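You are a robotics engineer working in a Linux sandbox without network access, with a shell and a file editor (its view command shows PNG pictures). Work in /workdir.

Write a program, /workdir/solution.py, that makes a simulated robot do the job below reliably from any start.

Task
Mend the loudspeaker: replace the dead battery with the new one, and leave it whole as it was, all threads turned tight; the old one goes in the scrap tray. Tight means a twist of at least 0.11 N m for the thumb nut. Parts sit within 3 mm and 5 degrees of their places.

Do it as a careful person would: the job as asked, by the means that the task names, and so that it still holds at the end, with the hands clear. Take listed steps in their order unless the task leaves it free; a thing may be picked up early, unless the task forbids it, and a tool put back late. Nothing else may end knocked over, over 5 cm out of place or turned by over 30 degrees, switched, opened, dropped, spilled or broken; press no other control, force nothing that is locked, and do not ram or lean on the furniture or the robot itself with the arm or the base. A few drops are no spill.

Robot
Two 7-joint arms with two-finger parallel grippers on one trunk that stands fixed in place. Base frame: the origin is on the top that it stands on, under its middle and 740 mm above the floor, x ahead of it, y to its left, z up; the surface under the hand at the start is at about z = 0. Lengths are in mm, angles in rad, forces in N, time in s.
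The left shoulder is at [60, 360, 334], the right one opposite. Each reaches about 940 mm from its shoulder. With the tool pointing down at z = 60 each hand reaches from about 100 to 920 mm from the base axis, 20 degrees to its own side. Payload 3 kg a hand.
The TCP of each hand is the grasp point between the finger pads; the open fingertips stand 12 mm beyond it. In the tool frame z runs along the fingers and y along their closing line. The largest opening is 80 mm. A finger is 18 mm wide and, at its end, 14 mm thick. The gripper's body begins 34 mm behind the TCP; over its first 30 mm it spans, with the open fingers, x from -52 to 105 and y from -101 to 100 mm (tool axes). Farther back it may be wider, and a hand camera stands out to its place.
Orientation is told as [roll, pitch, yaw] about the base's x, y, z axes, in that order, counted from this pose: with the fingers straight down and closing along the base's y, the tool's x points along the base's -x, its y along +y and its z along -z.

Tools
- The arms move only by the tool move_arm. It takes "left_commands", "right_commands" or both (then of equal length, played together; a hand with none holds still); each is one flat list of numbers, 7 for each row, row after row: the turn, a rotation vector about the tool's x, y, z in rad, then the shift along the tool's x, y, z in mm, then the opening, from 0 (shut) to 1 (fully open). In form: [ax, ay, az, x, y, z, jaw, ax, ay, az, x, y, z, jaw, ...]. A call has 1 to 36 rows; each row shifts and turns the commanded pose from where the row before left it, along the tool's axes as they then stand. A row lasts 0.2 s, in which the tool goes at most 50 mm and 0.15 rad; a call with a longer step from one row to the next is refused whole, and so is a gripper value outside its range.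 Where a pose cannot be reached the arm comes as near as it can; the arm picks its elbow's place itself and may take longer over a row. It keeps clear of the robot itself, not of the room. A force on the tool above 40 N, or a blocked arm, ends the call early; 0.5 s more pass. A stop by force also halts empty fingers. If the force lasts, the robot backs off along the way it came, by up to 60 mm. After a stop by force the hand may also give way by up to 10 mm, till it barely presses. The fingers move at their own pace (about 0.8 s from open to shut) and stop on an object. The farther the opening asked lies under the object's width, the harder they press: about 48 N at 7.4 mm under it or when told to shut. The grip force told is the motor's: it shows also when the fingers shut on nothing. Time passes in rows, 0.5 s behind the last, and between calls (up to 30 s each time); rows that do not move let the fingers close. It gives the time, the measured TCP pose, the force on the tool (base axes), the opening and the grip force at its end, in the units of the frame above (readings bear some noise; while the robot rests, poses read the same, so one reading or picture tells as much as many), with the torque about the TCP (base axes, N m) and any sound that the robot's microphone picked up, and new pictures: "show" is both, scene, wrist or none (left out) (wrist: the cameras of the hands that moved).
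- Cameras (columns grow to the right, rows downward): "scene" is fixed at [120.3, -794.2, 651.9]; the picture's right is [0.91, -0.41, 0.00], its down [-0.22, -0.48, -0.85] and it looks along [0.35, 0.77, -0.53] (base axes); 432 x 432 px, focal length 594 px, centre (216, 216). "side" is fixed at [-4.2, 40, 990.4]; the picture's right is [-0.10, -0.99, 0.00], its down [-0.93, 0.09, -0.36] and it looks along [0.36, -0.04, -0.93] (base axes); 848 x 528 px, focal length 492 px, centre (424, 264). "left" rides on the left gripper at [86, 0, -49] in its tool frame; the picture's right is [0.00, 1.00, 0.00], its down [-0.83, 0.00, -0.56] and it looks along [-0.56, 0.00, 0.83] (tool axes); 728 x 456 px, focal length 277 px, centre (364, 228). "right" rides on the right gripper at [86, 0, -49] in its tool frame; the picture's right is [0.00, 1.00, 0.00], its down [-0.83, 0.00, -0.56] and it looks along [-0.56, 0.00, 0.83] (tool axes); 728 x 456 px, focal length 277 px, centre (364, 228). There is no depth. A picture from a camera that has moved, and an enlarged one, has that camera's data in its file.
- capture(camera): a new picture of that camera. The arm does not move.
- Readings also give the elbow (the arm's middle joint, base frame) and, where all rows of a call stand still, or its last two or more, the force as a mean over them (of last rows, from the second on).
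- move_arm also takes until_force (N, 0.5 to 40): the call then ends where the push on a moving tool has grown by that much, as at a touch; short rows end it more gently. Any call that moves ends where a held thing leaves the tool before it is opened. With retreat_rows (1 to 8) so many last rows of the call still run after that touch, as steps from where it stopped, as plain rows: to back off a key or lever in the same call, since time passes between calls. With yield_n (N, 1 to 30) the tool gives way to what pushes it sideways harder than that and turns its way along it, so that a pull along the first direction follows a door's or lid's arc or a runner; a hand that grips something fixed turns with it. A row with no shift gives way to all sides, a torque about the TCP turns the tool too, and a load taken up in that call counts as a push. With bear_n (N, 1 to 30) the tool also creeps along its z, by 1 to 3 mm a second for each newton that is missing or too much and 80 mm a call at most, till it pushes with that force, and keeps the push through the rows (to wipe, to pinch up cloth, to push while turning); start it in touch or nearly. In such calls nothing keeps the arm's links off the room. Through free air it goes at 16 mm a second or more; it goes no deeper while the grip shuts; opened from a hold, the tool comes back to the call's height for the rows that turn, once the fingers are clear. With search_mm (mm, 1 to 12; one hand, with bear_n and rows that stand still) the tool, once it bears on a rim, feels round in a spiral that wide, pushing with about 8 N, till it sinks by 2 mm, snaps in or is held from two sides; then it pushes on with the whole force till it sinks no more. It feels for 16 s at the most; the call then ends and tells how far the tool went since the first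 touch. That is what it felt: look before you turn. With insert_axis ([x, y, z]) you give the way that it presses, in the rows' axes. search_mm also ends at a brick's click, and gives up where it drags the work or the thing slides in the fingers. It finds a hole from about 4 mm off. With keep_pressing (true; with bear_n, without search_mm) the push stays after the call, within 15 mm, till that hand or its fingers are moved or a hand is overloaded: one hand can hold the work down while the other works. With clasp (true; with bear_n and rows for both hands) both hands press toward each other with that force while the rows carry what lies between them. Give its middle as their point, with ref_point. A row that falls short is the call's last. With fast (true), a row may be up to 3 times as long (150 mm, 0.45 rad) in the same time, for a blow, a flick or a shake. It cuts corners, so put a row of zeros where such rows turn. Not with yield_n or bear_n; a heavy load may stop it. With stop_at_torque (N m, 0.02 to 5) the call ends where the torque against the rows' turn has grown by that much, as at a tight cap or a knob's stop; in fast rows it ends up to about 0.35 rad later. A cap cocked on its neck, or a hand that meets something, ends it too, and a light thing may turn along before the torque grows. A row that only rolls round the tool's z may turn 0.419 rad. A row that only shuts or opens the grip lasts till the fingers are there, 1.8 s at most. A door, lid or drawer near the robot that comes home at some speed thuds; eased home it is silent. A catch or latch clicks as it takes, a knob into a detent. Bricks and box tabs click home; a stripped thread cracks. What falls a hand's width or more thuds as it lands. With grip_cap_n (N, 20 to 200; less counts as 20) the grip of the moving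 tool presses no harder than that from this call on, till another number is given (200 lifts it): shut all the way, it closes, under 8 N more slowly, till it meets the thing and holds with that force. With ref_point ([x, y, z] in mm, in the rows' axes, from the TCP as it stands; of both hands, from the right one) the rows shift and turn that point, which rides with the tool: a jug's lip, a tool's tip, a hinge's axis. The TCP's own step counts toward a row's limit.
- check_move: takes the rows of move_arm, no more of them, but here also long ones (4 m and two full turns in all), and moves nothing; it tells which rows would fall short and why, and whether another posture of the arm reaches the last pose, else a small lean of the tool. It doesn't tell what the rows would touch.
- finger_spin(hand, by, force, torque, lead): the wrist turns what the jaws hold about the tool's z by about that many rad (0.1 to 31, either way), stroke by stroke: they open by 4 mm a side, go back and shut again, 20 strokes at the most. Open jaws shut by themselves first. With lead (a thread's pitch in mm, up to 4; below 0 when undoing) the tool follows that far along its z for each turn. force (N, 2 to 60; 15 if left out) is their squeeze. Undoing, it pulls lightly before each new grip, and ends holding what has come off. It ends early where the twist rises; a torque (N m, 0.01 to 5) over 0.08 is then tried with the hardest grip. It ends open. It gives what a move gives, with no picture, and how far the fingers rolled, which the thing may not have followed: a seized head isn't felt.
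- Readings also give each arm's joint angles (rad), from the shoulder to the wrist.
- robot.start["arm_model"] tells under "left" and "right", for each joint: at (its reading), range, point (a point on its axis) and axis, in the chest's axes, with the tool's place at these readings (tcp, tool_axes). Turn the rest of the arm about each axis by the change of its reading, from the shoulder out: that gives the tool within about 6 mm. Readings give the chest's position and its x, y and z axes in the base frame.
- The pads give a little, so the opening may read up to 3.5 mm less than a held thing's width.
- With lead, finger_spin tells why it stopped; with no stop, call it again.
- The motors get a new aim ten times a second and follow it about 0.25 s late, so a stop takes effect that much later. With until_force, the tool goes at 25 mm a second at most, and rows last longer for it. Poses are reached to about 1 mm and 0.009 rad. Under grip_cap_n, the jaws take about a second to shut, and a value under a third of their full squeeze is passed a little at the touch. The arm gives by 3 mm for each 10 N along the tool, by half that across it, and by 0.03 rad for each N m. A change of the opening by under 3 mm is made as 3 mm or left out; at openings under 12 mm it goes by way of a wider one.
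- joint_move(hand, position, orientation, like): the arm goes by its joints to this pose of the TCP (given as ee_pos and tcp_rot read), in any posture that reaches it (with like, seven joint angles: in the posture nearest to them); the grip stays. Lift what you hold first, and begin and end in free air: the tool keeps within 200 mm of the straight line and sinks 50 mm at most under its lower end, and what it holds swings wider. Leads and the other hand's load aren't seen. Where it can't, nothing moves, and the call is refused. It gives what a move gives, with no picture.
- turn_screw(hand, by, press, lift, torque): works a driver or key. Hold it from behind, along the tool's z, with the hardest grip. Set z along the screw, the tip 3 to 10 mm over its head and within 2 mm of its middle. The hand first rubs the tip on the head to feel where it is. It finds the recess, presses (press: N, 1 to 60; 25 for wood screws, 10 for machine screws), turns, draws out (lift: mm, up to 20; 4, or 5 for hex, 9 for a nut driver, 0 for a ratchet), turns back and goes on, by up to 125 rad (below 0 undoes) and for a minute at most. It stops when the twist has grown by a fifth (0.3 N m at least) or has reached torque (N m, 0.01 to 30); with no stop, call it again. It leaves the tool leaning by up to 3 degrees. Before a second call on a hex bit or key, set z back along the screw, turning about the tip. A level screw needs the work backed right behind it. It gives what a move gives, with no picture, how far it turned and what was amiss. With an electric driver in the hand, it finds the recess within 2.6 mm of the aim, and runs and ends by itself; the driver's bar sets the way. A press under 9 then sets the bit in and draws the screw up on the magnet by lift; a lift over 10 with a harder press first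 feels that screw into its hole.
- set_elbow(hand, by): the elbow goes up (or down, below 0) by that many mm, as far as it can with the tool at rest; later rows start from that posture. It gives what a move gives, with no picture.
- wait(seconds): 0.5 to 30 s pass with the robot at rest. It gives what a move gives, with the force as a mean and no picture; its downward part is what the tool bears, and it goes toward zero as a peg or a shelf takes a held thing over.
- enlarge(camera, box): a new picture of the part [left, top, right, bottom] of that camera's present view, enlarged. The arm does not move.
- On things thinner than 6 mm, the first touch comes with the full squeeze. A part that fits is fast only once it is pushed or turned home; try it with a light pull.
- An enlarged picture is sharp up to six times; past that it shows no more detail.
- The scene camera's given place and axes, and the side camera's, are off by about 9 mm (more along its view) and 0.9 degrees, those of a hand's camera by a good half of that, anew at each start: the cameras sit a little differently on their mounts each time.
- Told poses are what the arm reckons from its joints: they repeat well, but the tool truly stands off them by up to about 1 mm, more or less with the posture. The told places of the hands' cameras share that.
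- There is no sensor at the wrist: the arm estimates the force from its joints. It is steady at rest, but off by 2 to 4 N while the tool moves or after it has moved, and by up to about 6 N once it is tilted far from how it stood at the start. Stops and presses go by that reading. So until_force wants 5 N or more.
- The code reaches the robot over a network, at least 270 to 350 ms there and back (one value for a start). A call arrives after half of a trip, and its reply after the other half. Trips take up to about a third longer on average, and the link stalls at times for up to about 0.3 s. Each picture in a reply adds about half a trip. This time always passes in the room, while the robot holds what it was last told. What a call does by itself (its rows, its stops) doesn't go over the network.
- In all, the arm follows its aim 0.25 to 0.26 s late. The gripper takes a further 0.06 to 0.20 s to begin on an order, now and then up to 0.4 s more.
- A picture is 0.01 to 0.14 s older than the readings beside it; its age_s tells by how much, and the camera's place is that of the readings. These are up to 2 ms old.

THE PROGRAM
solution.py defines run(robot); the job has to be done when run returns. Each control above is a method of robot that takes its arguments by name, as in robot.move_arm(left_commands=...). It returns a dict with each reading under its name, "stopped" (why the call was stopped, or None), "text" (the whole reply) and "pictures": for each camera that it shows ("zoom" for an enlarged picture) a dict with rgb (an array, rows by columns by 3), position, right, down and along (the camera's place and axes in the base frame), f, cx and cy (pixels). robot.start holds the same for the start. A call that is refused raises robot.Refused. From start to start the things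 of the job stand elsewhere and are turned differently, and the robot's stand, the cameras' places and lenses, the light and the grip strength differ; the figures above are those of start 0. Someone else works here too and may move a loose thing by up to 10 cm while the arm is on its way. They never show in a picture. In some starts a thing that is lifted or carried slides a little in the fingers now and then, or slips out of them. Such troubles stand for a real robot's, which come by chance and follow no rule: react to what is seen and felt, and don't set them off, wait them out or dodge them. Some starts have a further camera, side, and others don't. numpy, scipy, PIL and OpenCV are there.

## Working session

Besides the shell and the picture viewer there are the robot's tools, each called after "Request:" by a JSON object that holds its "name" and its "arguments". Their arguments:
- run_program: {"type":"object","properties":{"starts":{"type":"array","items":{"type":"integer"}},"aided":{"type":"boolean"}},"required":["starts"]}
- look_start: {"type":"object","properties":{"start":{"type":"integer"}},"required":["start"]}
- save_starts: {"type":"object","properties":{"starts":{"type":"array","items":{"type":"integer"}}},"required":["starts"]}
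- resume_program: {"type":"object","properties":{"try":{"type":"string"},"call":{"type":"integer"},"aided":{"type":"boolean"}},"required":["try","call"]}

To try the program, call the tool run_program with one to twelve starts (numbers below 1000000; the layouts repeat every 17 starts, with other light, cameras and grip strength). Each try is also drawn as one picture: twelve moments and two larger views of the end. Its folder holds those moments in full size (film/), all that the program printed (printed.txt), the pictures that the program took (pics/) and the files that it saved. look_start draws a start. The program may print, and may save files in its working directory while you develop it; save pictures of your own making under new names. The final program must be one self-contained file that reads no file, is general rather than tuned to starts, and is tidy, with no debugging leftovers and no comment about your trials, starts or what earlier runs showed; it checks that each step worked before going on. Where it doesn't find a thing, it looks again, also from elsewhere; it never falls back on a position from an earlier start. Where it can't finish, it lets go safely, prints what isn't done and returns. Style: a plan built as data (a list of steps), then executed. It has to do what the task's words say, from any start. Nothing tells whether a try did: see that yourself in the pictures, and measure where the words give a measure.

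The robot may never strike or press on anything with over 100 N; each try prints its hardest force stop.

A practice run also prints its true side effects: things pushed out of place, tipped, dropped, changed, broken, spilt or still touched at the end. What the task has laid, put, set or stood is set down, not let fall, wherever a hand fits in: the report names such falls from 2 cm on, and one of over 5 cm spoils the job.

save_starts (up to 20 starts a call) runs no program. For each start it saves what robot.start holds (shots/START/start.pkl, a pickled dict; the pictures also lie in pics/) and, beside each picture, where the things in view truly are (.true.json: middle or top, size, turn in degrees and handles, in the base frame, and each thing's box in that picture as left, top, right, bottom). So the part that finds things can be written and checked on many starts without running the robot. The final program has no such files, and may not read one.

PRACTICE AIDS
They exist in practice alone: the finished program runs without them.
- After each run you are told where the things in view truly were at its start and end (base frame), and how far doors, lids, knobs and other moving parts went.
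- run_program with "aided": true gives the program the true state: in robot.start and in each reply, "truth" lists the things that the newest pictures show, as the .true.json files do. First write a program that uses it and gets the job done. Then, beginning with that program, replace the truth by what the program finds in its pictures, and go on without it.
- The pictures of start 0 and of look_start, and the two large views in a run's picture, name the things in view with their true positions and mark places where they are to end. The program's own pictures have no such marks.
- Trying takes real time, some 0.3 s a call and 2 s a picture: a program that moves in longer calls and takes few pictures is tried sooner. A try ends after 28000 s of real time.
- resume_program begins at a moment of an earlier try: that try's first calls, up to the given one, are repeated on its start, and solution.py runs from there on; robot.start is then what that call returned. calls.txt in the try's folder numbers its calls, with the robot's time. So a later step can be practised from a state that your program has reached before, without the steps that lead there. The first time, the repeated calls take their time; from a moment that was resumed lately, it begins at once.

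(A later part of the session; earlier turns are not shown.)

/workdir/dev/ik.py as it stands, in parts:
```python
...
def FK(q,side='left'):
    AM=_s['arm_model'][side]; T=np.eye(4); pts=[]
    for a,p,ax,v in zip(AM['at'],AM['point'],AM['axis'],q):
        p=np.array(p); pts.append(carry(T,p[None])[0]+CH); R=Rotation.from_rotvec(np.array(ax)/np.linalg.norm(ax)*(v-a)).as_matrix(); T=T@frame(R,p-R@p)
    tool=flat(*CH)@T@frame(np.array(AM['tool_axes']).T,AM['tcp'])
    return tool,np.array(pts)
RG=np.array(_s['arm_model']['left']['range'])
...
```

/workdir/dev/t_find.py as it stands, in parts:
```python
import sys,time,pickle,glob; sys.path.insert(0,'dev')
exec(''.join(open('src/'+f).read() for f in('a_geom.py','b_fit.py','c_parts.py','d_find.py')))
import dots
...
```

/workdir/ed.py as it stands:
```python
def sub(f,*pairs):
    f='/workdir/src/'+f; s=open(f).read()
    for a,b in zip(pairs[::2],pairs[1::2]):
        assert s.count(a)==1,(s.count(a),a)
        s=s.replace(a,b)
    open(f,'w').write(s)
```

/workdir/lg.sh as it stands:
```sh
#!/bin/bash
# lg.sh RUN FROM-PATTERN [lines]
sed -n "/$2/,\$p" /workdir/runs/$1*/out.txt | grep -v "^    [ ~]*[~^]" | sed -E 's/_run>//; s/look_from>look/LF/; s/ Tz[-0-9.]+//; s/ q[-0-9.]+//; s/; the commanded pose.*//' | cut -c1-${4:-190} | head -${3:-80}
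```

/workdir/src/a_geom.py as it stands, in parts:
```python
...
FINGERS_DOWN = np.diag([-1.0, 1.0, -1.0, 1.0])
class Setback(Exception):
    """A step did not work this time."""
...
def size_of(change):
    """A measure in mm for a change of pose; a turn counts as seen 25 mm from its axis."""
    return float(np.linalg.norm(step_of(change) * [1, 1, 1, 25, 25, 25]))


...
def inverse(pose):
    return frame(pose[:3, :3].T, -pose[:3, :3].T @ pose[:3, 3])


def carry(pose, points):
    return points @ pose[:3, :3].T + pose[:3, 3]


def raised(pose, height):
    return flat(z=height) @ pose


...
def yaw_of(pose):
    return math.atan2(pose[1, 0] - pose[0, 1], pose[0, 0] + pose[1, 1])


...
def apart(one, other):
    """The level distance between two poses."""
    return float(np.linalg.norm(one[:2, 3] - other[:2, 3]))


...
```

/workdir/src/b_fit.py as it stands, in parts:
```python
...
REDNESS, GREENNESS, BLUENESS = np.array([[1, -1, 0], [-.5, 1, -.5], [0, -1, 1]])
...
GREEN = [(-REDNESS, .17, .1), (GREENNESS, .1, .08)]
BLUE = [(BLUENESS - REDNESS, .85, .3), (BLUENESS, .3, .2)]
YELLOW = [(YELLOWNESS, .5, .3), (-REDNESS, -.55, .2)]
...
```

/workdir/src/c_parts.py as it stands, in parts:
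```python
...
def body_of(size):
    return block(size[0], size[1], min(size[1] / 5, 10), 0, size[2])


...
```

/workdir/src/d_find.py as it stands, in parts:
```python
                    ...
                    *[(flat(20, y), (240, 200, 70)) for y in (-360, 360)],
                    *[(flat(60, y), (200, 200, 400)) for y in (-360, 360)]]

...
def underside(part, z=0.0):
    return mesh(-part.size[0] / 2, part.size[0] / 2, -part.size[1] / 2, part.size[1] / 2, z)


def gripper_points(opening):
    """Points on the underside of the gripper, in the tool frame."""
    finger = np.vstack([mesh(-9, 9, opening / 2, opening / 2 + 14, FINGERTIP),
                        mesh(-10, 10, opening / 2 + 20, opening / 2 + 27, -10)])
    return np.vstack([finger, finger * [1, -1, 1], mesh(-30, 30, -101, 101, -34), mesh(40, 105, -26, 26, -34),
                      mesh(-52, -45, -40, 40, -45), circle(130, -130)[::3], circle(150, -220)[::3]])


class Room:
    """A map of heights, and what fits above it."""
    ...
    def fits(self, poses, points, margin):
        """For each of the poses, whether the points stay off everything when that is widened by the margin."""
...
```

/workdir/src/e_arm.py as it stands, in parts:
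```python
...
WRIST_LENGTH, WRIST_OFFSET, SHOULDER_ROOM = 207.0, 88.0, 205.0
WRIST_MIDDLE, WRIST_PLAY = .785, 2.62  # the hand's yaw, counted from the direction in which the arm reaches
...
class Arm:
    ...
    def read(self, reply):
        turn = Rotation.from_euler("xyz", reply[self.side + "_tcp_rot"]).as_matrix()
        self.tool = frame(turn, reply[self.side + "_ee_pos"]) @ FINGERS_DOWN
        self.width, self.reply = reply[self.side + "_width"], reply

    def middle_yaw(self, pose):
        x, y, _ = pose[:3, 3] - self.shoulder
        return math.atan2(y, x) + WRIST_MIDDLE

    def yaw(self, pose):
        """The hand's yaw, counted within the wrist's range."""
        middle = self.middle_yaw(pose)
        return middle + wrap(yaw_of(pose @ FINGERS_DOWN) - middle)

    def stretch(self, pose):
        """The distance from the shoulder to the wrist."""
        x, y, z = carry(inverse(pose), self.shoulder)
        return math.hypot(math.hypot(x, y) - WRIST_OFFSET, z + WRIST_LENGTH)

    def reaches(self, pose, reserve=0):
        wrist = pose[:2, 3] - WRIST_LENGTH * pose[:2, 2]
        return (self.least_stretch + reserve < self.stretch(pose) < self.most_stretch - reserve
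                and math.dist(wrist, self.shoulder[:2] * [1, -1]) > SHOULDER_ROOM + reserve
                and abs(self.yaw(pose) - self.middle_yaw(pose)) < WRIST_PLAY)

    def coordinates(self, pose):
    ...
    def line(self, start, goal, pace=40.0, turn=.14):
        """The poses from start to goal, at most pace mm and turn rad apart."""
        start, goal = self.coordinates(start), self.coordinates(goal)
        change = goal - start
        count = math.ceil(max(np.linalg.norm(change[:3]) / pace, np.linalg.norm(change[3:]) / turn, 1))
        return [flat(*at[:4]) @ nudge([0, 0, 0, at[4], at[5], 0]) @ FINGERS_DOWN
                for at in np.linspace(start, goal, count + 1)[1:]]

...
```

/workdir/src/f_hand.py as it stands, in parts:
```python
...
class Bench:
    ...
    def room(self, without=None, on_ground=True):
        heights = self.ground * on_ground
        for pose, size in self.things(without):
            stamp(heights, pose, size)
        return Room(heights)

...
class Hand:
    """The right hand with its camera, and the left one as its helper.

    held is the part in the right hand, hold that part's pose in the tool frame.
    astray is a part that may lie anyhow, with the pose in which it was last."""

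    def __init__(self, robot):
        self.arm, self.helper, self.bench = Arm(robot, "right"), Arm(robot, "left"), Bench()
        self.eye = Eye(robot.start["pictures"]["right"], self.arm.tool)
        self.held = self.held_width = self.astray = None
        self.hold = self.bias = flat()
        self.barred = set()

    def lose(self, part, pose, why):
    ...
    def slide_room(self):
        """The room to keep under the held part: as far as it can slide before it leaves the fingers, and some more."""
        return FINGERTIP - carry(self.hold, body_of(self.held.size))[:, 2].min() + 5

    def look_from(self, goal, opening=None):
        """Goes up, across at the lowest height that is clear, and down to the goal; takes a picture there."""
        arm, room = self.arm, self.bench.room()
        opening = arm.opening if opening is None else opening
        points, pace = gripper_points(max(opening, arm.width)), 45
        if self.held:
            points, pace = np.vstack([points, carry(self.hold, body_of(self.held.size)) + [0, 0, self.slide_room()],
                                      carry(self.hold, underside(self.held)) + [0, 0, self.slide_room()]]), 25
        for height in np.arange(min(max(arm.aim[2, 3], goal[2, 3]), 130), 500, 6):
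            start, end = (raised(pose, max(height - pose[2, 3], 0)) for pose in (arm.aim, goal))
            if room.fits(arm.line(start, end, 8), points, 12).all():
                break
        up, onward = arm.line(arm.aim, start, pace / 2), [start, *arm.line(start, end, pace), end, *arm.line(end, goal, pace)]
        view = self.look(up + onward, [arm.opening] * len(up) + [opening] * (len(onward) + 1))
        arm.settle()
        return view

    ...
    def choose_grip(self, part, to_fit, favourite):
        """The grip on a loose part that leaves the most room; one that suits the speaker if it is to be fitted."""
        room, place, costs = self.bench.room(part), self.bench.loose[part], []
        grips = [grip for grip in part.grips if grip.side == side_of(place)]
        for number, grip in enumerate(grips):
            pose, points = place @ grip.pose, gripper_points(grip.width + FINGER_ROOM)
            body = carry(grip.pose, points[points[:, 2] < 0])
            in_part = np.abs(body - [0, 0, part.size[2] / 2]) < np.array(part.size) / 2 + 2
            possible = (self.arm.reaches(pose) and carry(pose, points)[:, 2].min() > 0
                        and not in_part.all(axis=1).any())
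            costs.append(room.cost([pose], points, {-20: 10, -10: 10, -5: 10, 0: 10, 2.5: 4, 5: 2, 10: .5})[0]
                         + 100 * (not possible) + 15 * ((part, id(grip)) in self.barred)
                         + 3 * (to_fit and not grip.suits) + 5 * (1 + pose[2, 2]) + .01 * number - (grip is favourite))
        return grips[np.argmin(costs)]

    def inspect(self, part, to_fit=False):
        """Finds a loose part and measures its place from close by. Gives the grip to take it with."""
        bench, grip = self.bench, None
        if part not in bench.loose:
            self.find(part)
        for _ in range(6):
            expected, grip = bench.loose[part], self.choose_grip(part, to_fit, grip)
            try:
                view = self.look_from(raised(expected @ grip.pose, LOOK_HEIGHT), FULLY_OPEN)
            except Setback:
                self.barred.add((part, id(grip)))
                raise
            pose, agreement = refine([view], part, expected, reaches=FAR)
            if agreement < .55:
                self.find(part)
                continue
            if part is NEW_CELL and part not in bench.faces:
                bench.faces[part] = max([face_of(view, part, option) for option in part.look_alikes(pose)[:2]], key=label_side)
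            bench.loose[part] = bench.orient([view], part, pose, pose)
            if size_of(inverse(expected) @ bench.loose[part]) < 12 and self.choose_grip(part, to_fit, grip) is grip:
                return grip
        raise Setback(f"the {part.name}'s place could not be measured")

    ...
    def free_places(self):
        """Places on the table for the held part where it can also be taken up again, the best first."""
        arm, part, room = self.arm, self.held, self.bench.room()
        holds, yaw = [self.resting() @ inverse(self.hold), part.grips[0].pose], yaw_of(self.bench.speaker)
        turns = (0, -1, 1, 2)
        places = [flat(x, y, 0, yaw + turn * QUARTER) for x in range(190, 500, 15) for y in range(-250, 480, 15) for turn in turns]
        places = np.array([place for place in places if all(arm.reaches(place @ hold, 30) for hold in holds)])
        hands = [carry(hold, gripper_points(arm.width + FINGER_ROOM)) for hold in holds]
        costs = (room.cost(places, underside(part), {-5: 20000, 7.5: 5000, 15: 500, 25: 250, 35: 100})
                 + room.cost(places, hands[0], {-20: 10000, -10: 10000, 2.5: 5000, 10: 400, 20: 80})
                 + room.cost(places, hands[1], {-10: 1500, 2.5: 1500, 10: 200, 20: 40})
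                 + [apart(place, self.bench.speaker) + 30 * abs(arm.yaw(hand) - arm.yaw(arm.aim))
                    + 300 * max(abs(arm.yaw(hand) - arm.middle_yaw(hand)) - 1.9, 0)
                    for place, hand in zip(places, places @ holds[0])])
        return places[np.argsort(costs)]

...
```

```bash
cd /workdir && cat > /tmp/e1.py <<'EOF'
from ed import sub
sub('d_find.py', '(200, 200, 400)', '(160, 160, 400)')
sub('b_fit.py', 'BLUE = [(BLUENESS - REDNESS, .85, .3), (BLUENESS, .3, .2)]', 'BLUE = [(BLUENESS - REDNESS, .5, .15), (BLUENESS, .15, .1)]')
sub('e_arm.py', '''        wrist = pose[:2, 3] - WRIST_LENGTH * pose[:2, 2]
        return (self.least_stretch + reserve < self.stretch(pose) < self.most_stretch - reserve
                and math.dist(wrist, self.shoulder[:2] * [1, -1]) > SHOULDER_ROOM + reserve
                and abs(self.yaw(pose) - self.middle_yaw(pose)) < WRIST_PLAY)
''', '''        """Whether the arm can take the pose with some mm to spare, clear of the other arm's shoulder."""
        tip, wrist = pose[:2, 3], pose[:2, 3] - WRIST_LENGTH * pose[:2, 2]
        return (self.least_stretch + reserve < self.stretch(pose) < self.most_stretch - reserve
                and all(math.dist(point, self.shoulder[:2] * [1, -1]) > SHOULDER_ROOM + reserve for point in (tip, wrist))
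                and self.twist(pose) < WRIST_PLAY - reserve / 100)
''', '''    def stretch(self, pose):''', '''    def twist(self, pose):
        """How far the wrist is turned from the middle of its range."""
        return abs(self.yaw(pose) - self.middle_yaw(pose))

    def stretch(self, pose):''')
sub('f_hand.py', '''        self.barred = set()
''', '''        self.barred = []
''', '''    astray is a part that may lie anyhow, with the pose in which it was last."""''', '''    astray is a part that may lie anyhow, with the pose in which it was last.
    barred are the poses in which the hand has failed to get at a part."""''',
'''        arm, room = self.arm, self.bench.room()
        opening = arm.opening if opening is None else opening
        points, pace = gripper_points(max(opening, arm.width)), 45
        if self.held:
            points, pace = np.vstack([points, carry(self.hold, body_of(self.held.size)) + [0, 0, self.slide_room()],
                                      carry(self.hold, underside(self.held)) + [0, 0, self.slide_room()]]), 25
        for height in np.arange(min(max(arm.aim[2, 3], goal[2, 3]), 130), 500, 6):
            start, end = (raised(pose, max(height - pose[2, 3], 0)) for pose in (arm.aim, goal))
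            if room.fits(arm.line(start, end, 8), points, 12).all():
                break
''', '''        arm, pace = self.arm, 25 if self.held else 45
        opening = arm.opening if opening is None else opening
        start, end = self.crossing(goal, max(opening, arm.width))
''', '''    def look_from(self, goal, opening=None):
        """Goes up, across at the lowest height that is clear, and down to the goal; takes a picture there."""
''', '''    def crossing(self, goal, opening):
        """The ends of the lowest clear way from above the hand to above the goal.

        It passes tall things closely where a wider berth would take a long climb."""
        arm, points = self.arm, gripper_points(opening)
        if self.held:
            load = np.vstack([body_of(self.held.size), underside(self.held)])
            points = np.vstack([points, carry(self.hold, load) + [0, 0, self.slide_room()]])
        known, ground = self.bench.room(on_ground=False), Room(self.bench.ground)
        climbs = np.arange(min(max(arm.aim[2, 3], goal[2, 3]), 130), 500, 6)
        options = [(height + fine, height, margin) for height in climbs for margin, fine in ((12, 0), (5, 100), (0, 200))]
        for _, height, margin in sorted(options):
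            start, end = (raised(pose, max(height - pose[2, 3], 0)) for pose in (arm.aim, goal))
            way = arm.line(start, end, 8)
            if known.fits(way, points, 12).all() and ground.fits(way, points, margin).all():
                break
        return start, end

    def look_from(self, goal, opening=None):
        """Goes up, across and down to the goal, and takes a picture there."""
''', '''15 * ((part, id(grip)) in self.barred)''', '''15 * sum(size_of(inverse(bad) @ pose) < 5 for bad in self.barred)''',
'''            except Setback:
                self.barred.add((part, id(grip)))
''', '''            except Setback:
                self.barred.append(expected @ grip.pose)
''', '''                self.barred.add((part, id(grip)))
                raise Setback(f"the fingers met''', '''                self.barred.append(goal)
                raise Setback(f"the fingers met''',
'''                 + [apart(place, self.bench.speaker) + 30 * abs(arm.yaw(hand) - arm.yaw(arm.aim))
                    + 300 * max(abs(arm.yaw(hand) - arm.middle_yaw(hand)) - 1.9, 0)
                    for place, hand in zip(places, places @ holds[0])])
''', '''                 + [apart(place, self.bench.speaker) + 30 * abs(arm.yaw(place @ holds[0]) - arm.yaw(arm.aim))
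                    + sum(150 * max(arm.twist(place @ hold) - 1.9, 0) for hold in holds) for place in places])
''')
EOF
PYTHONPATH=/workdir python /tmp/e1.py && ./build.sh && cat dev/bench.py dev/x4.py dev/lib.py; python dev/lay.py 2>/dev/null | head -30
```

```text
1472 solution.py
exec(open('dev/lib.py').read())
from collections import defaultdict
NM={'cover':'grille cover','driver plate':'driver plate','board':'amplifier board','new battery':'new battery','dead battery':'dead battery','left nut':'thumb nut','right nut':'thumb nut','shell':'speaker back shell','scrap tray':'scrap tray'}
def cases(names,pats=('02[3-9]','03','04','05')):
    for pat in pats:
      for d in sorted(glob.glob('runs/'+pat+'*')):
        if not os.path.exists(d+'/log.pkl'): continue
        try: L=Log(d[5:]); L.fits[0]
        except Exception: continue
        seen=set()
        for f in L.fits:
            tag=f['tag'].split('>')[-1]
            if f['part'] not in names or (f['view'],f['part']) in seen or tag not in('inspect','inspect_speaker','grasp','lay_aside','scrap','check_tray'): continue
            seen.add((f['view'],f['part'])); e=L.L['views'][f['view']]
            t=[o for o in e['truth'] or [] if o['name']==NM[f['part']] and 'centre' in o]
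            if not t: continue
            t=min(t,key=lambda o:math.dist(o['centre'][:2],f['prior'][:2,3]))
            if (t.get('tilt') or 0)>2 or f['prior'][2,2]<.99 or math.dist(t['centre'][:2],f['prior'][:2,3])>12: continue
            yield d[5:],L,f,tag,t
def score(C,part,show=0):
    R=defaultdict(list); W=[]
    for d,v,f,tag,t in C:
        p,a=refine([v],part,f['prior'],reaches=FAR if tag in('inspect','lay_aside') else NEAR)
        e=math.dist(p[:2,3],t['centre'][:2]); y=0 if part in NUTS else abs(math.degrees(wrap(yaw_of(p)-math.radians(t['yaw']),math.pi)))
        R[tag].append((e,y,a)); W.append((a-e/10,d,v.n,tag,round(e,1),round(y,1),round(a,2)))
    for k,r in R.items():
        r=np.array(r); print('   %-16s n%3d err'%(k,len(r)),np.percentile(r[:,0],[50,95,100]).round(1),'yaw',np.percentile(r[:,1],[95,100]).round(1),'agr',np.percentile(r[:,2],[0,5,50]).round(2))
    for w in sorted(W)[:show]: print('     ',*w[1:])
def load(names): return [(d,L.view(f['view']),f,tag,t) for d,L,f,tag,t in cases(names)]
if __name__=='__main__':
    for part in (COVER,NUTS[0],PLATE,BOARD,DEAD_CELL,NEW_CELL,SHELL,TRAY):
        if sys.argv[1:] and not any(a in part.name for a in sys.argv[1:]): continue
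        print(part.name); score(load([part.name]+(['left nut'] if part in NUTS else [])),part,3)
# self-made drops, for practising the recovery
import random
_lf = Hand.look_from
_R = {}
def _drop_from(hand, goal, opening=None):
    c = _caller()
    if hand.held and c.endswith("lower") and _R["left"] and hand.held.name.split()[-1] in _R["which"] and _R["rng"].random() < _R["p"]:
        _R["left"] -= 1
        arm = hand.arm; old = hand.look
        def look(poses=(), openings=None):
            hand.look = old
            top = max(p[2, 3] for p in poses); ks = [k for k, p in enumerate(poses) if p[2, 3] > top - 1]; k = _R["rng"].choice(ks)
            print("While DROPPING", hand.held.name, _p(poses[k] @ hand.hold))
            o = [0] * (k + 1) + [min(arm.width + 8, 80)] * 3 + [0] * len(poses)
            poses = list(poses) + [poses[-1]] * 6
            return old(poses, o[:len(poses) + 1])
        hand.look = look
    return _lf(hand, goal, opening)
Hand.look_from = _drop_from
_run0 = _run
def _run(robot):
    _R.update(rng=random.Random(int(robot.start["pictures"]["right"]["rgb"].sum())), left=3, p=.3, which=("nut", "cover", "plate", "board", "battery"))
    _run0(robot)
import sys,time,pickle,glob,os; sys.path.insert(0,'dev')
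exec(''.join(open('src/'+f).read() for f in sorted(os.listdir('src')) if f[0] in 'abcdefg'))
import dots
np.set_printoptions(suppress=True,linewidth=170,legacy='1.25')
NOM=frame(Rotation.from_rotvec([-0.468,-0.468,1.5196]).as_matrix(),[86.0,0,-48.3])
_c=open('dev/cal.py').read(); exec(_c[_c.index('def draw'):_c.index('def shapefit')])
_c=open('dev/shapes.py').read(); exec(_c[_c.index('def joint'):_c.rindex('if __name__')])
def crop(v,items,pad=15,W=560,reach=3):
    q=np.vstack([v.project(carry(p,e[0].points)) for e,p in items]); a=np.clip(q.min(0)-pad,0,v.size-2).astype(int); b=np.clip(q.max(0)+pad,a+2,v.size).astype(int)
    return draw(v,items,reach=reach,box=(*a,*b),scale=max(1,min(6,int(W/max(b-a)))))
def survey_set(f):
    L=pickle.load(open(f,'rb')); eye=Eye(L[0]['cam'],dots.toolT(L[0]))
    mk=lambda e:View(dict(e['cam'],rgb=e['rgb']),dots.toolT(e),eye)
    v=mk(L[1]); eye.learn_table(v); V=[mk(e) for e in L]
    T={o['name']:flat(*o['centre'][:2],o['foot_top_z'][0],np.radians(o['yaw'])) for e in L for o in e['truth'] if 'centre' in o}
    cov=eye.calibrate(V[3:],T['grille cover'])
    return V,T,cov
SETS=sorted(glob.glob('runs/019*/log.pkl')+glob.glob('runs/02[01]*/log.pkl'))
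PARTS={p.name:p for p in (COVER,*NUTS,PLATE,BOARD,DEAD_CELL,NEW_CELL,SHELL,TRAY)}
class Log:
    def __init__(s,run):
        s.dir=glob.glob('runs/'+run+'*')[0] if not os.path.isdir('runs/'+run) else 'runs/'+run
        s.L=pickle.load(open(s.dir+'/log.pkl','rb')); s.eye=Eye.__new__(Eye); s.eye.mount=s.L['mount']; s.eye.table_colour=s.L['table']; s.fits=s.L['fits']
    def view(s,n):
        e=s.L['views'][n]; v=View(dict(e['cam'],rgb=cv2.imdecode(e['jpg'],1)),e['tool'],s.eye); v.n=n; v.tag=e['tag']; v.truth=e['truth']; return v
    def fit(s,n,k=0): return [f for f in s.fits if f['view']==n][k]
    def crop(s,n,k=0,**kw):
        f=s.fit(n,k); im=crop(s.view(n),[(PARTS[f['part']].edges,f['pose'])],**kw).copy(); cv2.putText(im,'%s v%d %.2f'%(s.dir[5:],n,f['agreement']),(3,16),0,.5,(0,0,255),1); return im
    def raw(s,n): return cv2.imdecode(s.L['views'][n]['jpg'],1)[...,::-1].copy()
0 spk=[318.0, 30.0],-90.0 bat=[201.0, -104.0],-62.0 tray=[366.0, -155.0],77.0 leaf=[586.0, -18.0],-95.0 L [620, 129, 350] R [568, -304, 280] [0.0, 0.0, 0.0]
1 spk=[268.0, 80.0],-90.0 bat=[153.0, 117.0],-145.0 tray=? leaf=[509.0, 50.0],-84.0 L [498, 255, 272] R [600, -110, 350] [0.0, 0.0, 0.0]
2 spk=[318.0, 80.0],-90.0 bat=[222.0, -42.0],-56.0 tray=[383.0, -162.0],-107.0 leaf=[613.0, 176.0],-96.0 L [585, 337, 269] R [552, -166, 333] [0.0, 0.0, 0.0]
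3 spk=[318.0, 130.0],-90.0 bat=[352.0, -41.0],-27.0 tray=[374.0, -181.0],-77.0 leaf=[583.0, 198.0],-93.0 L [539, 359, 319] R [501, -166, 300] [0.002, 0.0, 0.002]
4 spk=[318.0, 130.0],-90.0 bat=[405.0, -39.0],-126.0 tray=[258.0, -100.0],-125.0 leaf=[576.0, 37.0],-83.0 L [538, 282, 266] R [600, -140, 274] [0.0, 0.0, 0.0]
5 spk=[318.0, 230.0],-90.0 bat=[151.0, 48.0],158.0 tray=[264.0, -37.0],-3.0 leaf=[561.0, 303.0],-95.0 L [436, 491, 351] R [616, 57, 254] [0.0, 0.0, 0.0]
6 spk=[268.0, 130.0],-90.0 bat=[353.0, 155.0],175.0 tray=[257.0, -97.0],76.0 leaf=[535.0, 140.0],-93.0 L [516, 430, 273] R [525, -39, 286] [0.0, -0.002, 0.002]
7 spk=[268.0, 80.0],-90.0 bat=[355.0, 6.0],64.0 tray=[324.0, -130.0],73.0 leaf=[514.0, 119.0],-93.0 L [589, 272, 336] R [553, -190, 264] [0.0, 0.0, 0.0]
8 spk=[318.0, 30.0],-90.0 bat=[226.0, 200.0],66.0 tray=[381.0, -280.0],-87.0 leaf=[523.0, 60.0],-88.0 L [546, 272, 318] R [498, -210, 277] [0.0, 0.002, 0.0]
9 spk=[318.0, 130.0],-90.0 bat=[414.0, 163.0],44.0 tray=[429.0, -93.0],-12.0 leaf=[570.0, 249.0],-87.0 L [514, 321, 252] R [505, -122, 313] [0.0, 0.0, 0.002]
10 spk=[318.0, 230.0],-90.0 bat=[425.0, 267.0],-113.0 tray=[400.0, -23.0],10.0 leaf=[601.0, 309.0],-92.0 L [377, 556, 250] R [559, 36, 246] [0.0, 0.0, -0.002]
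11 spk=[318.0, 130.0],-90.0 bat=[398.0, 24.0],-154.0 tray=? leaf=[571.0, 18.0],-86.0 L [511, 344, 317] R [654, -191, 274] [0.0, -0.002, 0.0]
12 spk=[318.0, 180.0],-90.0 bat=[181.0, 147.0],-159.0 tray=[273.0, -94.0],8.0 leaf=[512.0, 181.0],-98.0 L [429, 521, 351] R [485, -17, 335] [0.0, 0.0, 0.001]
13 spk=[318.0, 130.0],-90.0 bat=[270.0, -116.0],-110.0 tray=[431.0, -51.0],-106.0 leaf=[625.0, 15.0],-89.0 L [568, 358, 250] R [564, -171, 244] [0.0, 0.0, 0.0]
14 spk=[268.0, 80.0],-90.0 bat=[154.0, -5.0],170.0 tray=[327.0, -200.0],-59.0 leaf=[500.0, 153.0],-69.0 L [490, 181, 339] R [535, -255, 350] [0.0, 0.0, 0.0]
15 spk=[318.0, 130.0],-90.0 bat=[242.0, 40.0],-98.0 tray=[217.0, -89.0],-59.0 leaf=[536.0, 142.0],-80.0 L [505, 443, 249] R [532, -60, 247] [0.0, 0.0, 0.0]
16 spk=[268.0, 230.0],-90.0 bat=[398.0, 226.0],51.0 tray=[275.0, -2.0],69.0 leaf=[549.0, 303.0],-88.0 L [436, 492, 270] R [576, 70, 324] [0.0, 0.0, 0.002]
```

```bash
cd /workdir && time python dev/bench.py tray battery 2>&1 | tail -30
```

```text
dead battery
   inspect_speaker  n 29 err [0.6 1.1 1.1] yaw [0.6 0.7] agr [0.84 0.85 0.87]
   grasp            n 33 err [0.7 3.8 4.5] yaw [0.7 1.4] agr [0.23 0.24 0.56]
   scrap            n 28 err [0.8 1.2 1.6] yaw [1.1 1.4] agr [0.42 0.48 0.62]
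   inspect          n  4 err [3.  3.1 3.2] yaw [0.9 0.9] agr [0.73 0.73 0.73]
      025_start39 47 grasp 4.5 0.0 0.24
      025_start39 50 grasp 3.9 0.4 0.23
      025_start39 44 grasp 3.8 0.9 0.23
new battery
   inspect          n 94 err [0.6 1.2 1.6] yaw [0.7 0.8] agr [0.76 0.82 1.  ]
   grasp            n 61 err [0.8 1.4 3.1] yaw [0.7 1.1] agr [0.51 0.62 0.91]
   inspect_speaker  n 26 err [0.6 1.2 1.4] yaw [0.6 1. ] agr [0.76 0.84 0.97]
   lay_aside        n 32 err [0.6 1.1 1.9] yaw [1.1 1.3] agr [0.72 0.77 0.99]
      033_start58 45 grasp 1.2 0.4 0.51
      025_start43 45 grasp 1.4 0.1 0.59
      028_start37 32 grasp 3.1 0.1 0.77
scrap tray
   scrap            n 18 err [0.7 2.2 3.1] yaw [0.8 1. ] agr [0.38 0.39 0.53]
   check_tray       n 19 err [1.2 2.5 3. ] yaw [0.6 0.7] agr [0.29 0.34 0.54]
      031_start60 39 check_tray 3.0 0.5 0.29
      025_start47 39 scrap 3.1 0.4 0.43
      031_start54 39 check_tray 2.4 0.4 0.45
real	0m11.463s
user	0m9.628s
sys	0m1.705s
```

Request:
{"name": "run_program", "arguments": {"starts": [67,84,58,61,63], "aided": true}}

```text
start 67: the program ran to its end; ended at 429 s after 123 calls; force stops 0; side effects: none; picture: runs/034_start67/film.png
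truly, at the start (base frame, mm): new battery middle [398.0, 226.0, 5.0], turned 51.0 degrees; grille cover middle [268.0, 230.0, 40.0], turned -90.0 degrees; scrap tray top [275.0, -2.0, 4.0], turned -111.0 degrees; leaflet middle [549.0, 303.0, 133.0], turned -88.0 degrees; scrap tray middle [275.0, -2.0, 12.0], turned 69.0 degrees; speaker back shell middle [268.0, 230.0, 28.0], turned -90.0 degrees; power bank sleeve middle [418.0, -225.0, 41.0], turned -90.0 degrees
truly, at the end (base frame, mm): new battery middle [398.0, 226.0, 5.0], turned 51.0 degrees; amplifier board middle [490.0, -26.0, 5.0], turned -90.0 degrees; driver plate middle [355.0, 336.0, 8.0], turned -90.0 degrees; thumb nut middle [339.0, 110.0, 5.0], turned 26.0 degrees; thumb nut middle [189.0, 49.0, 5.0], turned 27.0 degrees; grille cover middle [414.0, -26.0, 21.0], turned -90.0 degrees; dead battery middle [277.0, -2.0, 9.0], turned -81.0 degrees; scrap tray top [275.0, -2.0, 4.0], turned -111.0 degrees; speaker back shell middle [268.0, 230.0, 28.0], turned -90.0 degrees; leaflet middle [549.0, 303.0, 133.0], turned -88.0 degrees; scrap tray middle [275.0, -2.0, 12.0], turned 69.0 degrees
While trying to put in the new battery: a pose was out of reach.
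While trying to put in the new battery: a pose was out of reach.
While trying to put in the new battery: a pose was out of reach.
While trying to put in the new battery: a pose was out of reach.
While trying to put in the new battery: a pose was out of reach.
Not done: put in the new battery; put back the board; put back the driver plate; screw the right nut tight; screw the left nut tight; clip the cover on; check t cpu 18

start 84: the program ran to its end; ended at 426 s after 123 calls; force stops 0; side effects: none; picture: runs/034_start84/film.png
truly, at the start (base frame, mm): new battery middle [398.0, 226.0, 5.0], turned 51.0 degrees; grille cover middle [268.0, 230.0, 40.0], turned -90.0 degrees; scrap tray top [275.0, -2.0, 4.0], turned -111.0 degrees; leaflet middle [549.0, 303.0, 133.0], turned -88.0 degrees; scrap tray middle [275.0, -2.0, 12.0], turned 69.0 degrees; speaker back shell middle [268.0, 230.0, 28.0], turned -90.0 degrees; power bank sleeve middle [418.0, -225.0, 41.0], turned -90.0 degrees
truly, at the end (base frame, mm): new battery middle [398.0, 226.0, 5.0], turned 51.0 degrees; amplifier board middle [489.0, -25.0, 5.0], turned -90.0 degrees; driver plate middle [355.0, 336.0, 8.0], turned -90.0 degrees; thumb nut middle [190.0, 50.0, 5.0], turned 12.0 degrees; thumb nut middle [355.0, 110.0, 5.0], turned 30.0 degrees; grille cover middle [414.0, -24.0, 21.0], turned -90.0 degrees; dead battery middle [279.0, -1.0, 9.0], turned -81.0 degrees; scrap tray top [275.0, -2.0, 4.0], turned -111.0 degrees; speaker back shell middle [268.0, 230.0, 28.0], turned -90.0 degrees; leaflet middle [549.0, 303.0, 133.0], turned -88.0 degrees; scrap tray middle [275.0, -2.0, 12.0], turned 69.0 degrees
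While trying to put in the new battery: a pose was out of reach.
While trying to put in the new battery: a pose was out of reach.
While trying to put in the new battery: a pose was out of reach.
While trying to put in the new battery: a pose was out of reach.
While trying to put in the new battery: a pose was out of reach.
Not done: put in the new battery; put back the board; put back the driver plate; screw the right nut tight; screw the left nut tight; clip the cover on; check t cpu 18

start 58: the program ran to its end; ended at 766 s after 219 calls; force stops 0; side effects: none; picture: runs/034_start58/film.png
truly, at the start (base frame, mm): new battery middle [355.0, 6.0, 5.0], turned 64.0 degrees; grille cover middle [268.0, 80.0, 40.0], turned -90.0 degrees; scrap tray top [324.0, -130.0, 4.0], turned -107.0 degrees; leaflet middle [514.0, 119.0, 133.0], turned -93.0 degrees; power bank sleeve middle [418.0, -375.0, 41.0], turned -90.0 degrees; scrap tray middle [324.0, -130.0, 12.0], turned 73.0 degrees; speaker back shell middle [268.0, 80.0, 28.0], turned -90.0 degrees; upper cell spacer middle [353.0, -440.0, 12.0], turned -90.0 degrees; round cell middle [208.0, -330.0, 36.0], turned -90.0 degrees; round cell middle [208.0, -364.0, 36.0], turned -90.0 degrees
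truly, at the end (base frame, mm): new battery middle [268.0, 79.0, 23.0], turned -90.0 degrees; grille cover middle [268.0, 80.0, 40.0], turned -90.0 degrees; dead battery middle [325.0, -127.0, 9.0], turned -107.0 degrees; scrap tray top [324.0, -130.0, 4.0], turned -107.0 degrees; speaker back shell middle [268.0, 80.0, 28.0], turned -90.0 degrees; scrap tray middle [324.0, -130.0, 12.0], turned 73.0 degrees; leaflet middle [514.0, 119.0, 133.0], turned -93.0 degrees
The loudspeaker is mended. cpu 19

start 61: the program ran to its end; ended at 761 s after 222 calls; force stops 0; side effects: none; picture: runs/034_start61/film.png
truly, at the start (base frame, mm): new battery middle [425.0, 267.0, 5.0], turned -113.0 degrees; grille cover middle [318.0, 230.0, 40.0], turned -90.0 degrees; scrap tray top [400.0, -23.0, 4.0], turned -170.0 degrees; leaflet middle [601.0, 309.0, 133.0], turned -92.0 degrees; scrap tray middle [400.0, -23.0, 12.0], turned 10.0 degrees; speaker back shell middle [318.0, 230.0, 28.0], turned -90.0 degrees; power bank sleeve middle [468.0, -225.0, 41.0], turned -90.0 degrees
truly, at the end (base frame, mm): new battery middle [318.0, 229.0, 23.0], turned -90.0 degrees; grille cover middle [318.0, 230.0, 40.0], turned -90.0 degrees; dead battery middle [402.0, -22.0, 9.0], turned -79.0 degrees; scrap tray top [400.0, -23.0, 4.0], turned -170.0 degrees; speaker back shell middle [318.0, 230.0, 28.0], turned -90.0 degrees; scrap tray middle [400.0, -23.0, 12.0], turned 10.0 degrees; leaflet middle [601.0, 309.0, 133.0], turned -92.0 degrees
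The loudspeaker is mended. cpu 19

start 63: the program ran to its end; ended at 761 s after 214 calls; force stops 0; side effects: none; picture: runs/034_start63/film.png
truly, at the start (base frame, mm): new battery middle [181.0, 147.0, 5.0], turned -159.0 degrees; grille cover middle [318.0, 180.0, 40.0], turned -90.0 degrees; scrap tray top [273.0, -94.0, 4.0], turned -172.0 degrees; leaflet middle [512.0, 181.0, 133.0], turned -98.0 degrees; speaker back shell middle [318.0, 180.0, 28.0], turned -90.0 degrees; power bank sleeve middle [468.0, -275.0, 41.0], turned -90.0 degrees
truly, at the end (base frame, mm): new battery middle [318.0, 180.0, 23.0], turned -89.0 degrees; grille cover middle [318.0, 180.0, 40.0], turned -90.0 degrees; dead battery middle [274.0, -95.0, 9.0], turned -52.0 degrees; scrap tray top [273.0, -94.0, 4.0], turned -172.0 degrees; leaflet middle [512.0, 181.0, 133.0], turned -98.0 degrees; speaker back shell middle [318.0, 180.0, 28.0], turned -90.0 degrees; scrap tray middle [273.0, -94.0, 12.0], turned 8.0 degrees
The loudspeaker is mended. cpu 19
```

```bash
cd /workdir && ./lg.sh 034_start67 "== put in the new" 22 260; cat dev/x3.py
```

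```text
== put in the new battery
#108 t369 survey>LF (288.2 134.7 360.5 | 90.1 t16.8) d[0.1, -0.8, 0.5] F[0.2, -1.3, 0.3] w79.8
     spot v42 scrap tray (278.1 -0.1 -0.0 | 68.7 t0.0)
     spot v42 new battery (400.4 227.5 -0.0 | 50.6 t0.0)
     spot v42 cover (414.8 -25.5 -0.0 | -90.2 t0.0)
     spot v42 right nut (189.5 50.0 -0.0 | -179.9 t0.0)
     spot v42 left nut (340.1 110.8 0.0 | 180.0 t0.0)
     spot v42 driver plate (356.4 337.9 -0.0 | -90.1 t0.0)
     spot v42 board (490.4 -24.9 -0.0 | -90.4 t0.0)
#109 t375 fit>bring>inspect_speaker>LF (271.9 246.3 177.4 | 90.2 t31.0) d[4.0, -28.2, 74.4] F[1.2, -2.4, -0.6] w79.8 right hand out of reach, approached as far as the arm can: row 7 (row 7: the arm would meet the other arm; short by 10.0 mm and 0.017 rad)
While trying to put in the new battery: a pose was out of reach.
#110 t378 survey>LF (287.9 134.9 359.0 | 90.1 t17.0) d[-0.2, -0.6, -1.0] F[0.5, -0.2, -0.5] w79.8
#111 t382 survey>untwist>swing (287.5 135.0 359.0 | 90.1 t17.1) d[-0.5, -0.2, -0.4] F[0.7, -1.3, -1.7] w79.8
     spot v43 scrap tray (278.1 -0.8 -0.0 | 68.5 t0.0)
     spot v43 new battery (401.0 226.5 -0.0 | 50.3 t0.0)
     spot v43 cover (414.6 -26.5 -0.0 | -90.3 t0.0)
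     spot v43 right nut (189.6 49.5 -0.0 | -179.9 t0.0)
     spot v43 left nut (340.1 109.8 0.0 | 180.0 t0.0)
     spot v43 driver plate (357.3 336.6 -0.0 | -90.0 t0.0)
     spot v43 board (490.3 -26.2 -0.0 | -90.6 t0.0)
#112 t388 fit>bring>inspect_speaker>LF (271.3 245.1 177.8 | 90.3 t30.8) d[3.4, -29.4, 74.8] F[1.9, -2.7, -1.4] w79.8 right hand out of reach, approached as far as the arm can: row 7 (row 7: the arm would meet the other arm; short by 11.0 mm and 0.017 rad)
While trying to put in the new battery: a pose was out of reach.
def _run(robot):
    hand = Hand(robot); _LOG["hand"] = hand; arm = hand.arm
    fold_away(hand, None)
    hand.look_from(lookout(330, 70, z=360)); arm.swing(arm.tool, PLAIN_POSTURE)
    def chk(poses):
        steps = [step_of(inverse(a) @ b) for a, b in zip([arm.aim, *poses], poses)]
        return robot.check_move(right_commands=np.round([[*s[3:], *s[:3], 1] for s in steps], 6).ravel().tolist())
    first = True
    for yaw in (0, 90, 180, 250):
        print("yaw", yaw)
        for y in range(150, 460, 30):
            row = []
            for x in range(160, 350, 30):
                a = math.radians(yaw)
                r = chk([hand_pose(330, 70, 360, (a + QUARTER) / 2)] + [hand_pose(x, y, z, a) for z in (360, 200, 100, 15)])
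                t = r["text"]
                if first or (x, y) == (190, 330): print("   ", list(r), repr(t[:600])); first = False
                import re
                m = re.search(r"row (\d)", t)
                row.append("  . " if not m else " %s%s " % (m.group(1), "o" if "other arm" in t else "b" if "body" in t else "s" if "stretched" in t else "?"))
            print("%4d" % y, "".join(row))
```

View /workdir/runs/034_start67/film.png

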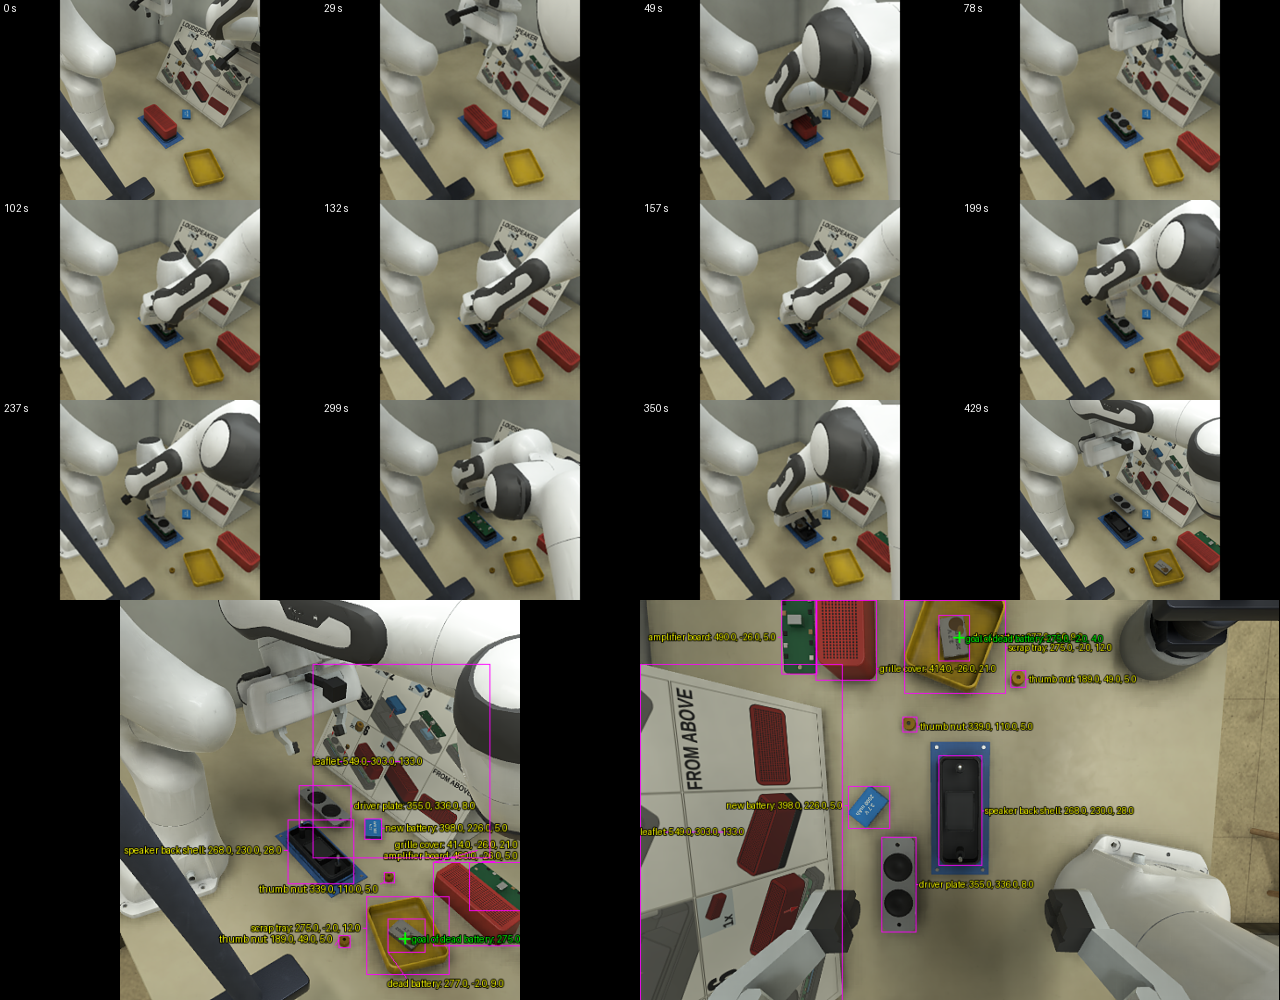

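```bash
cd /workdir && cat dev/ik.py | head -40
```

```text
exec(open('dev/lib.py').read())
_s=pickle.load(open('shots/0/start.pkl','rb')); CH=np.array(_s['chest position'])
def FK(q,side='left'):
    AM=_s['arm_model'][side]; T=np.eye(4); pts=[]
    for a,p,ax,v in zip(AM['at'],AM['point'],AM['axis'],q):
        p=np.array(p); pts.append(carry(T,p[None])[0]+CH); R=Rotation.from_rotvec(np.array(ax)/np.linalg.norm(ax)*(v-a)).as_matrix(); T=T@frame(R,p-R@p)
    tool=flat(*CH)@T@frame(np.array(AM['tool_axes']).T,AM['tcp'])
    return tool,np.array(pts)
RG=np.array(_s['arm_model']['left']['range'])
def IK(pose,like,side='left'):
    def res(q):
        e=step_of(inverse(pose)@FK(q,side)[0]); return np.r_[e[:3],e[3:]*300,(q-like)*1]
    r=least_squares(res,np.clip(like,RG[:,0]+.01,RG[:,1]-.01),bounds=(RG[:,0],RG[:,1])); return r.x,np.abs(r.fun[:6]).max()
if __name__=='__main__':
    print(RG.T, _s['left_joint angles'])
    rng=np.random.default_rng(0)
    for C in ((300,-10,300),(300,60,300)):
        pose=frame(np.array([[0,0,1.],[-1,0,0],[0,-1,0]]).T,C); print(np.linalg.det(pose))
        S=[]
        for i in range(40):
            q,e=IK(pose,rng.uniform(RG[:,0],RG[:,1])*.6+RG.mean(1)*.4)
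            if e<.5: S.append((FK(q)[1][3][2],q))
        for z,q in sorted(S,key=lambda t:-t[0])[:14]: print(q.round(2),'elbow',FK(q)[1][3].round(),'wrist',FK(q)[1][4].round(),'margin',np.minimum(q-RG[:,0],RG[:,1]-q)[:6].min().round(2))
```

```bash
cd /workdir && python - <<'EOF'
exec(open('dev/ik.py').read().split("if __name__")[0])
print(RG.T)
for q in ([.6,-.5,0,1.6,0,2,.3],[-.56,-.9,0,1.0,0,1.5,.3],[-.56,-.7,1.5,1.6,0,2,.3],[2.5,0,0,1.6,0,1.5,.3],[1.57,0,0,1.6,0,1.5,.3],[2.0,0,0,1.6,0,1.5,.3],[2.5,.0,-.9,1.6,0,1.5,.3],[-.56,-.5,1.3,1.6,0,1.7,.3]):
    T,p=FK(np.array(q)); print(q,T[:3,3].round(),T[:3,2].round(2),round(yaw_of(T@FINGERS_DOWN),2),'elbow',p[3].round(),'wrist',p[4].round())
EOF
grep -m3 "left_joint\|#[12] " runs/034_start67/out.txt; python - <<'EOF'
import pickle
L=pickle.load(open('/workdir/runs/034_start67/log.pkl','rb'))
print([m[4] for m in L['moves'][:2]])
EOF
```

```text
[[-2.86234 -1.72788 -2.86234  0.10472 -2.86234 -0.57596 -3.64774]
 [ 2.86234  1.72788  2.86234  3.03687  2.86234  3.12414  2.07694]]
[0.6, -0.5, 0, 1.6, 0, 2, 0.3] [326. 178. 695.] [ 0.03 -0.02 -1.  ] -0.3 elbow [ -5. 405. 651.] wrist [246. 233. 899.]
[-0.56, -0.9, 0, 1.0, 0, 1.5, 0.3] [  34.  344. 1067.] [ 0.85  0.53 -0.03] 0.86 elbow [-106.  256.  595.] wrist [-143.  233.  985.]
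[-0.56, -0.7, 1.5, 1.6, 0, 2, 0.3] [234. -68. 479.] [ 0.23  0.67 -0.71] -0.47 elbow [-65. 185. 579.] wrist [ 119. -155.  652.]
[2.5, 0, 0, 1.6, 0, 1.5, 0.3] [-393.   22.  518.] [-0.03 -0.02 -1.  ] -2.2 elbow [ -6. 311. 650.] wrist [-315.   80.  721.]
[1.57, 0, 0, 1.6, 0, 1.5, 0.3] [  60. -205.  518.] [-0.   -0.04 -1.  ] -1.27 elbow [ 60. 277. 650.] wrist [  60. -109.  721.]
[2.0, 0, 0, 1.6, 0, 1.5, 0.3] [-175. -154.  518.] [-0.02 -0.04 -1.  ] -1.7 elbow [ 26. 285. 650.] wrist [-135.  -66.  721.]
[2.5, 0.0, -0.9, 1.6, 0, 1.5, 0.3] [  44. -205.  518.] [-0.   -0.04 -1.  ] -1.3 elbow [ 58. 278. 650.] wrist [  46. -108.  721.]
[-0.56, -0.5, 1.3, 1.6, 0, 1.7, 0.3] [363. -45. 549.] [ 0.29  0.36 -0.89] -0.4 elbow [-10. 222. 622.] wrist [236. -63. 734.]
#1 t4 fold_away>go (199.1 480.3 779.5 | 28.5 t0.4) d[-0.9, 0.3, -0.5] F[1.4, -0.5, 0.2] Tz0.11 w80.0 q-0.1
#2 t5 fold_away>go (446.7 91.0 380.3 | -0.0 t0.2) d[-0.8, 0.3, 0.3] F[0.0, 0.6, 0.7] Tz-0.04 w80.0 q0.1
[[-0.557, -0.569, -0.054, 1.297, -0.037, 2.405, -0.131], [0.757, 0.11, 0.11, 1.805, -0.016, 1.227, 0.871]]
```

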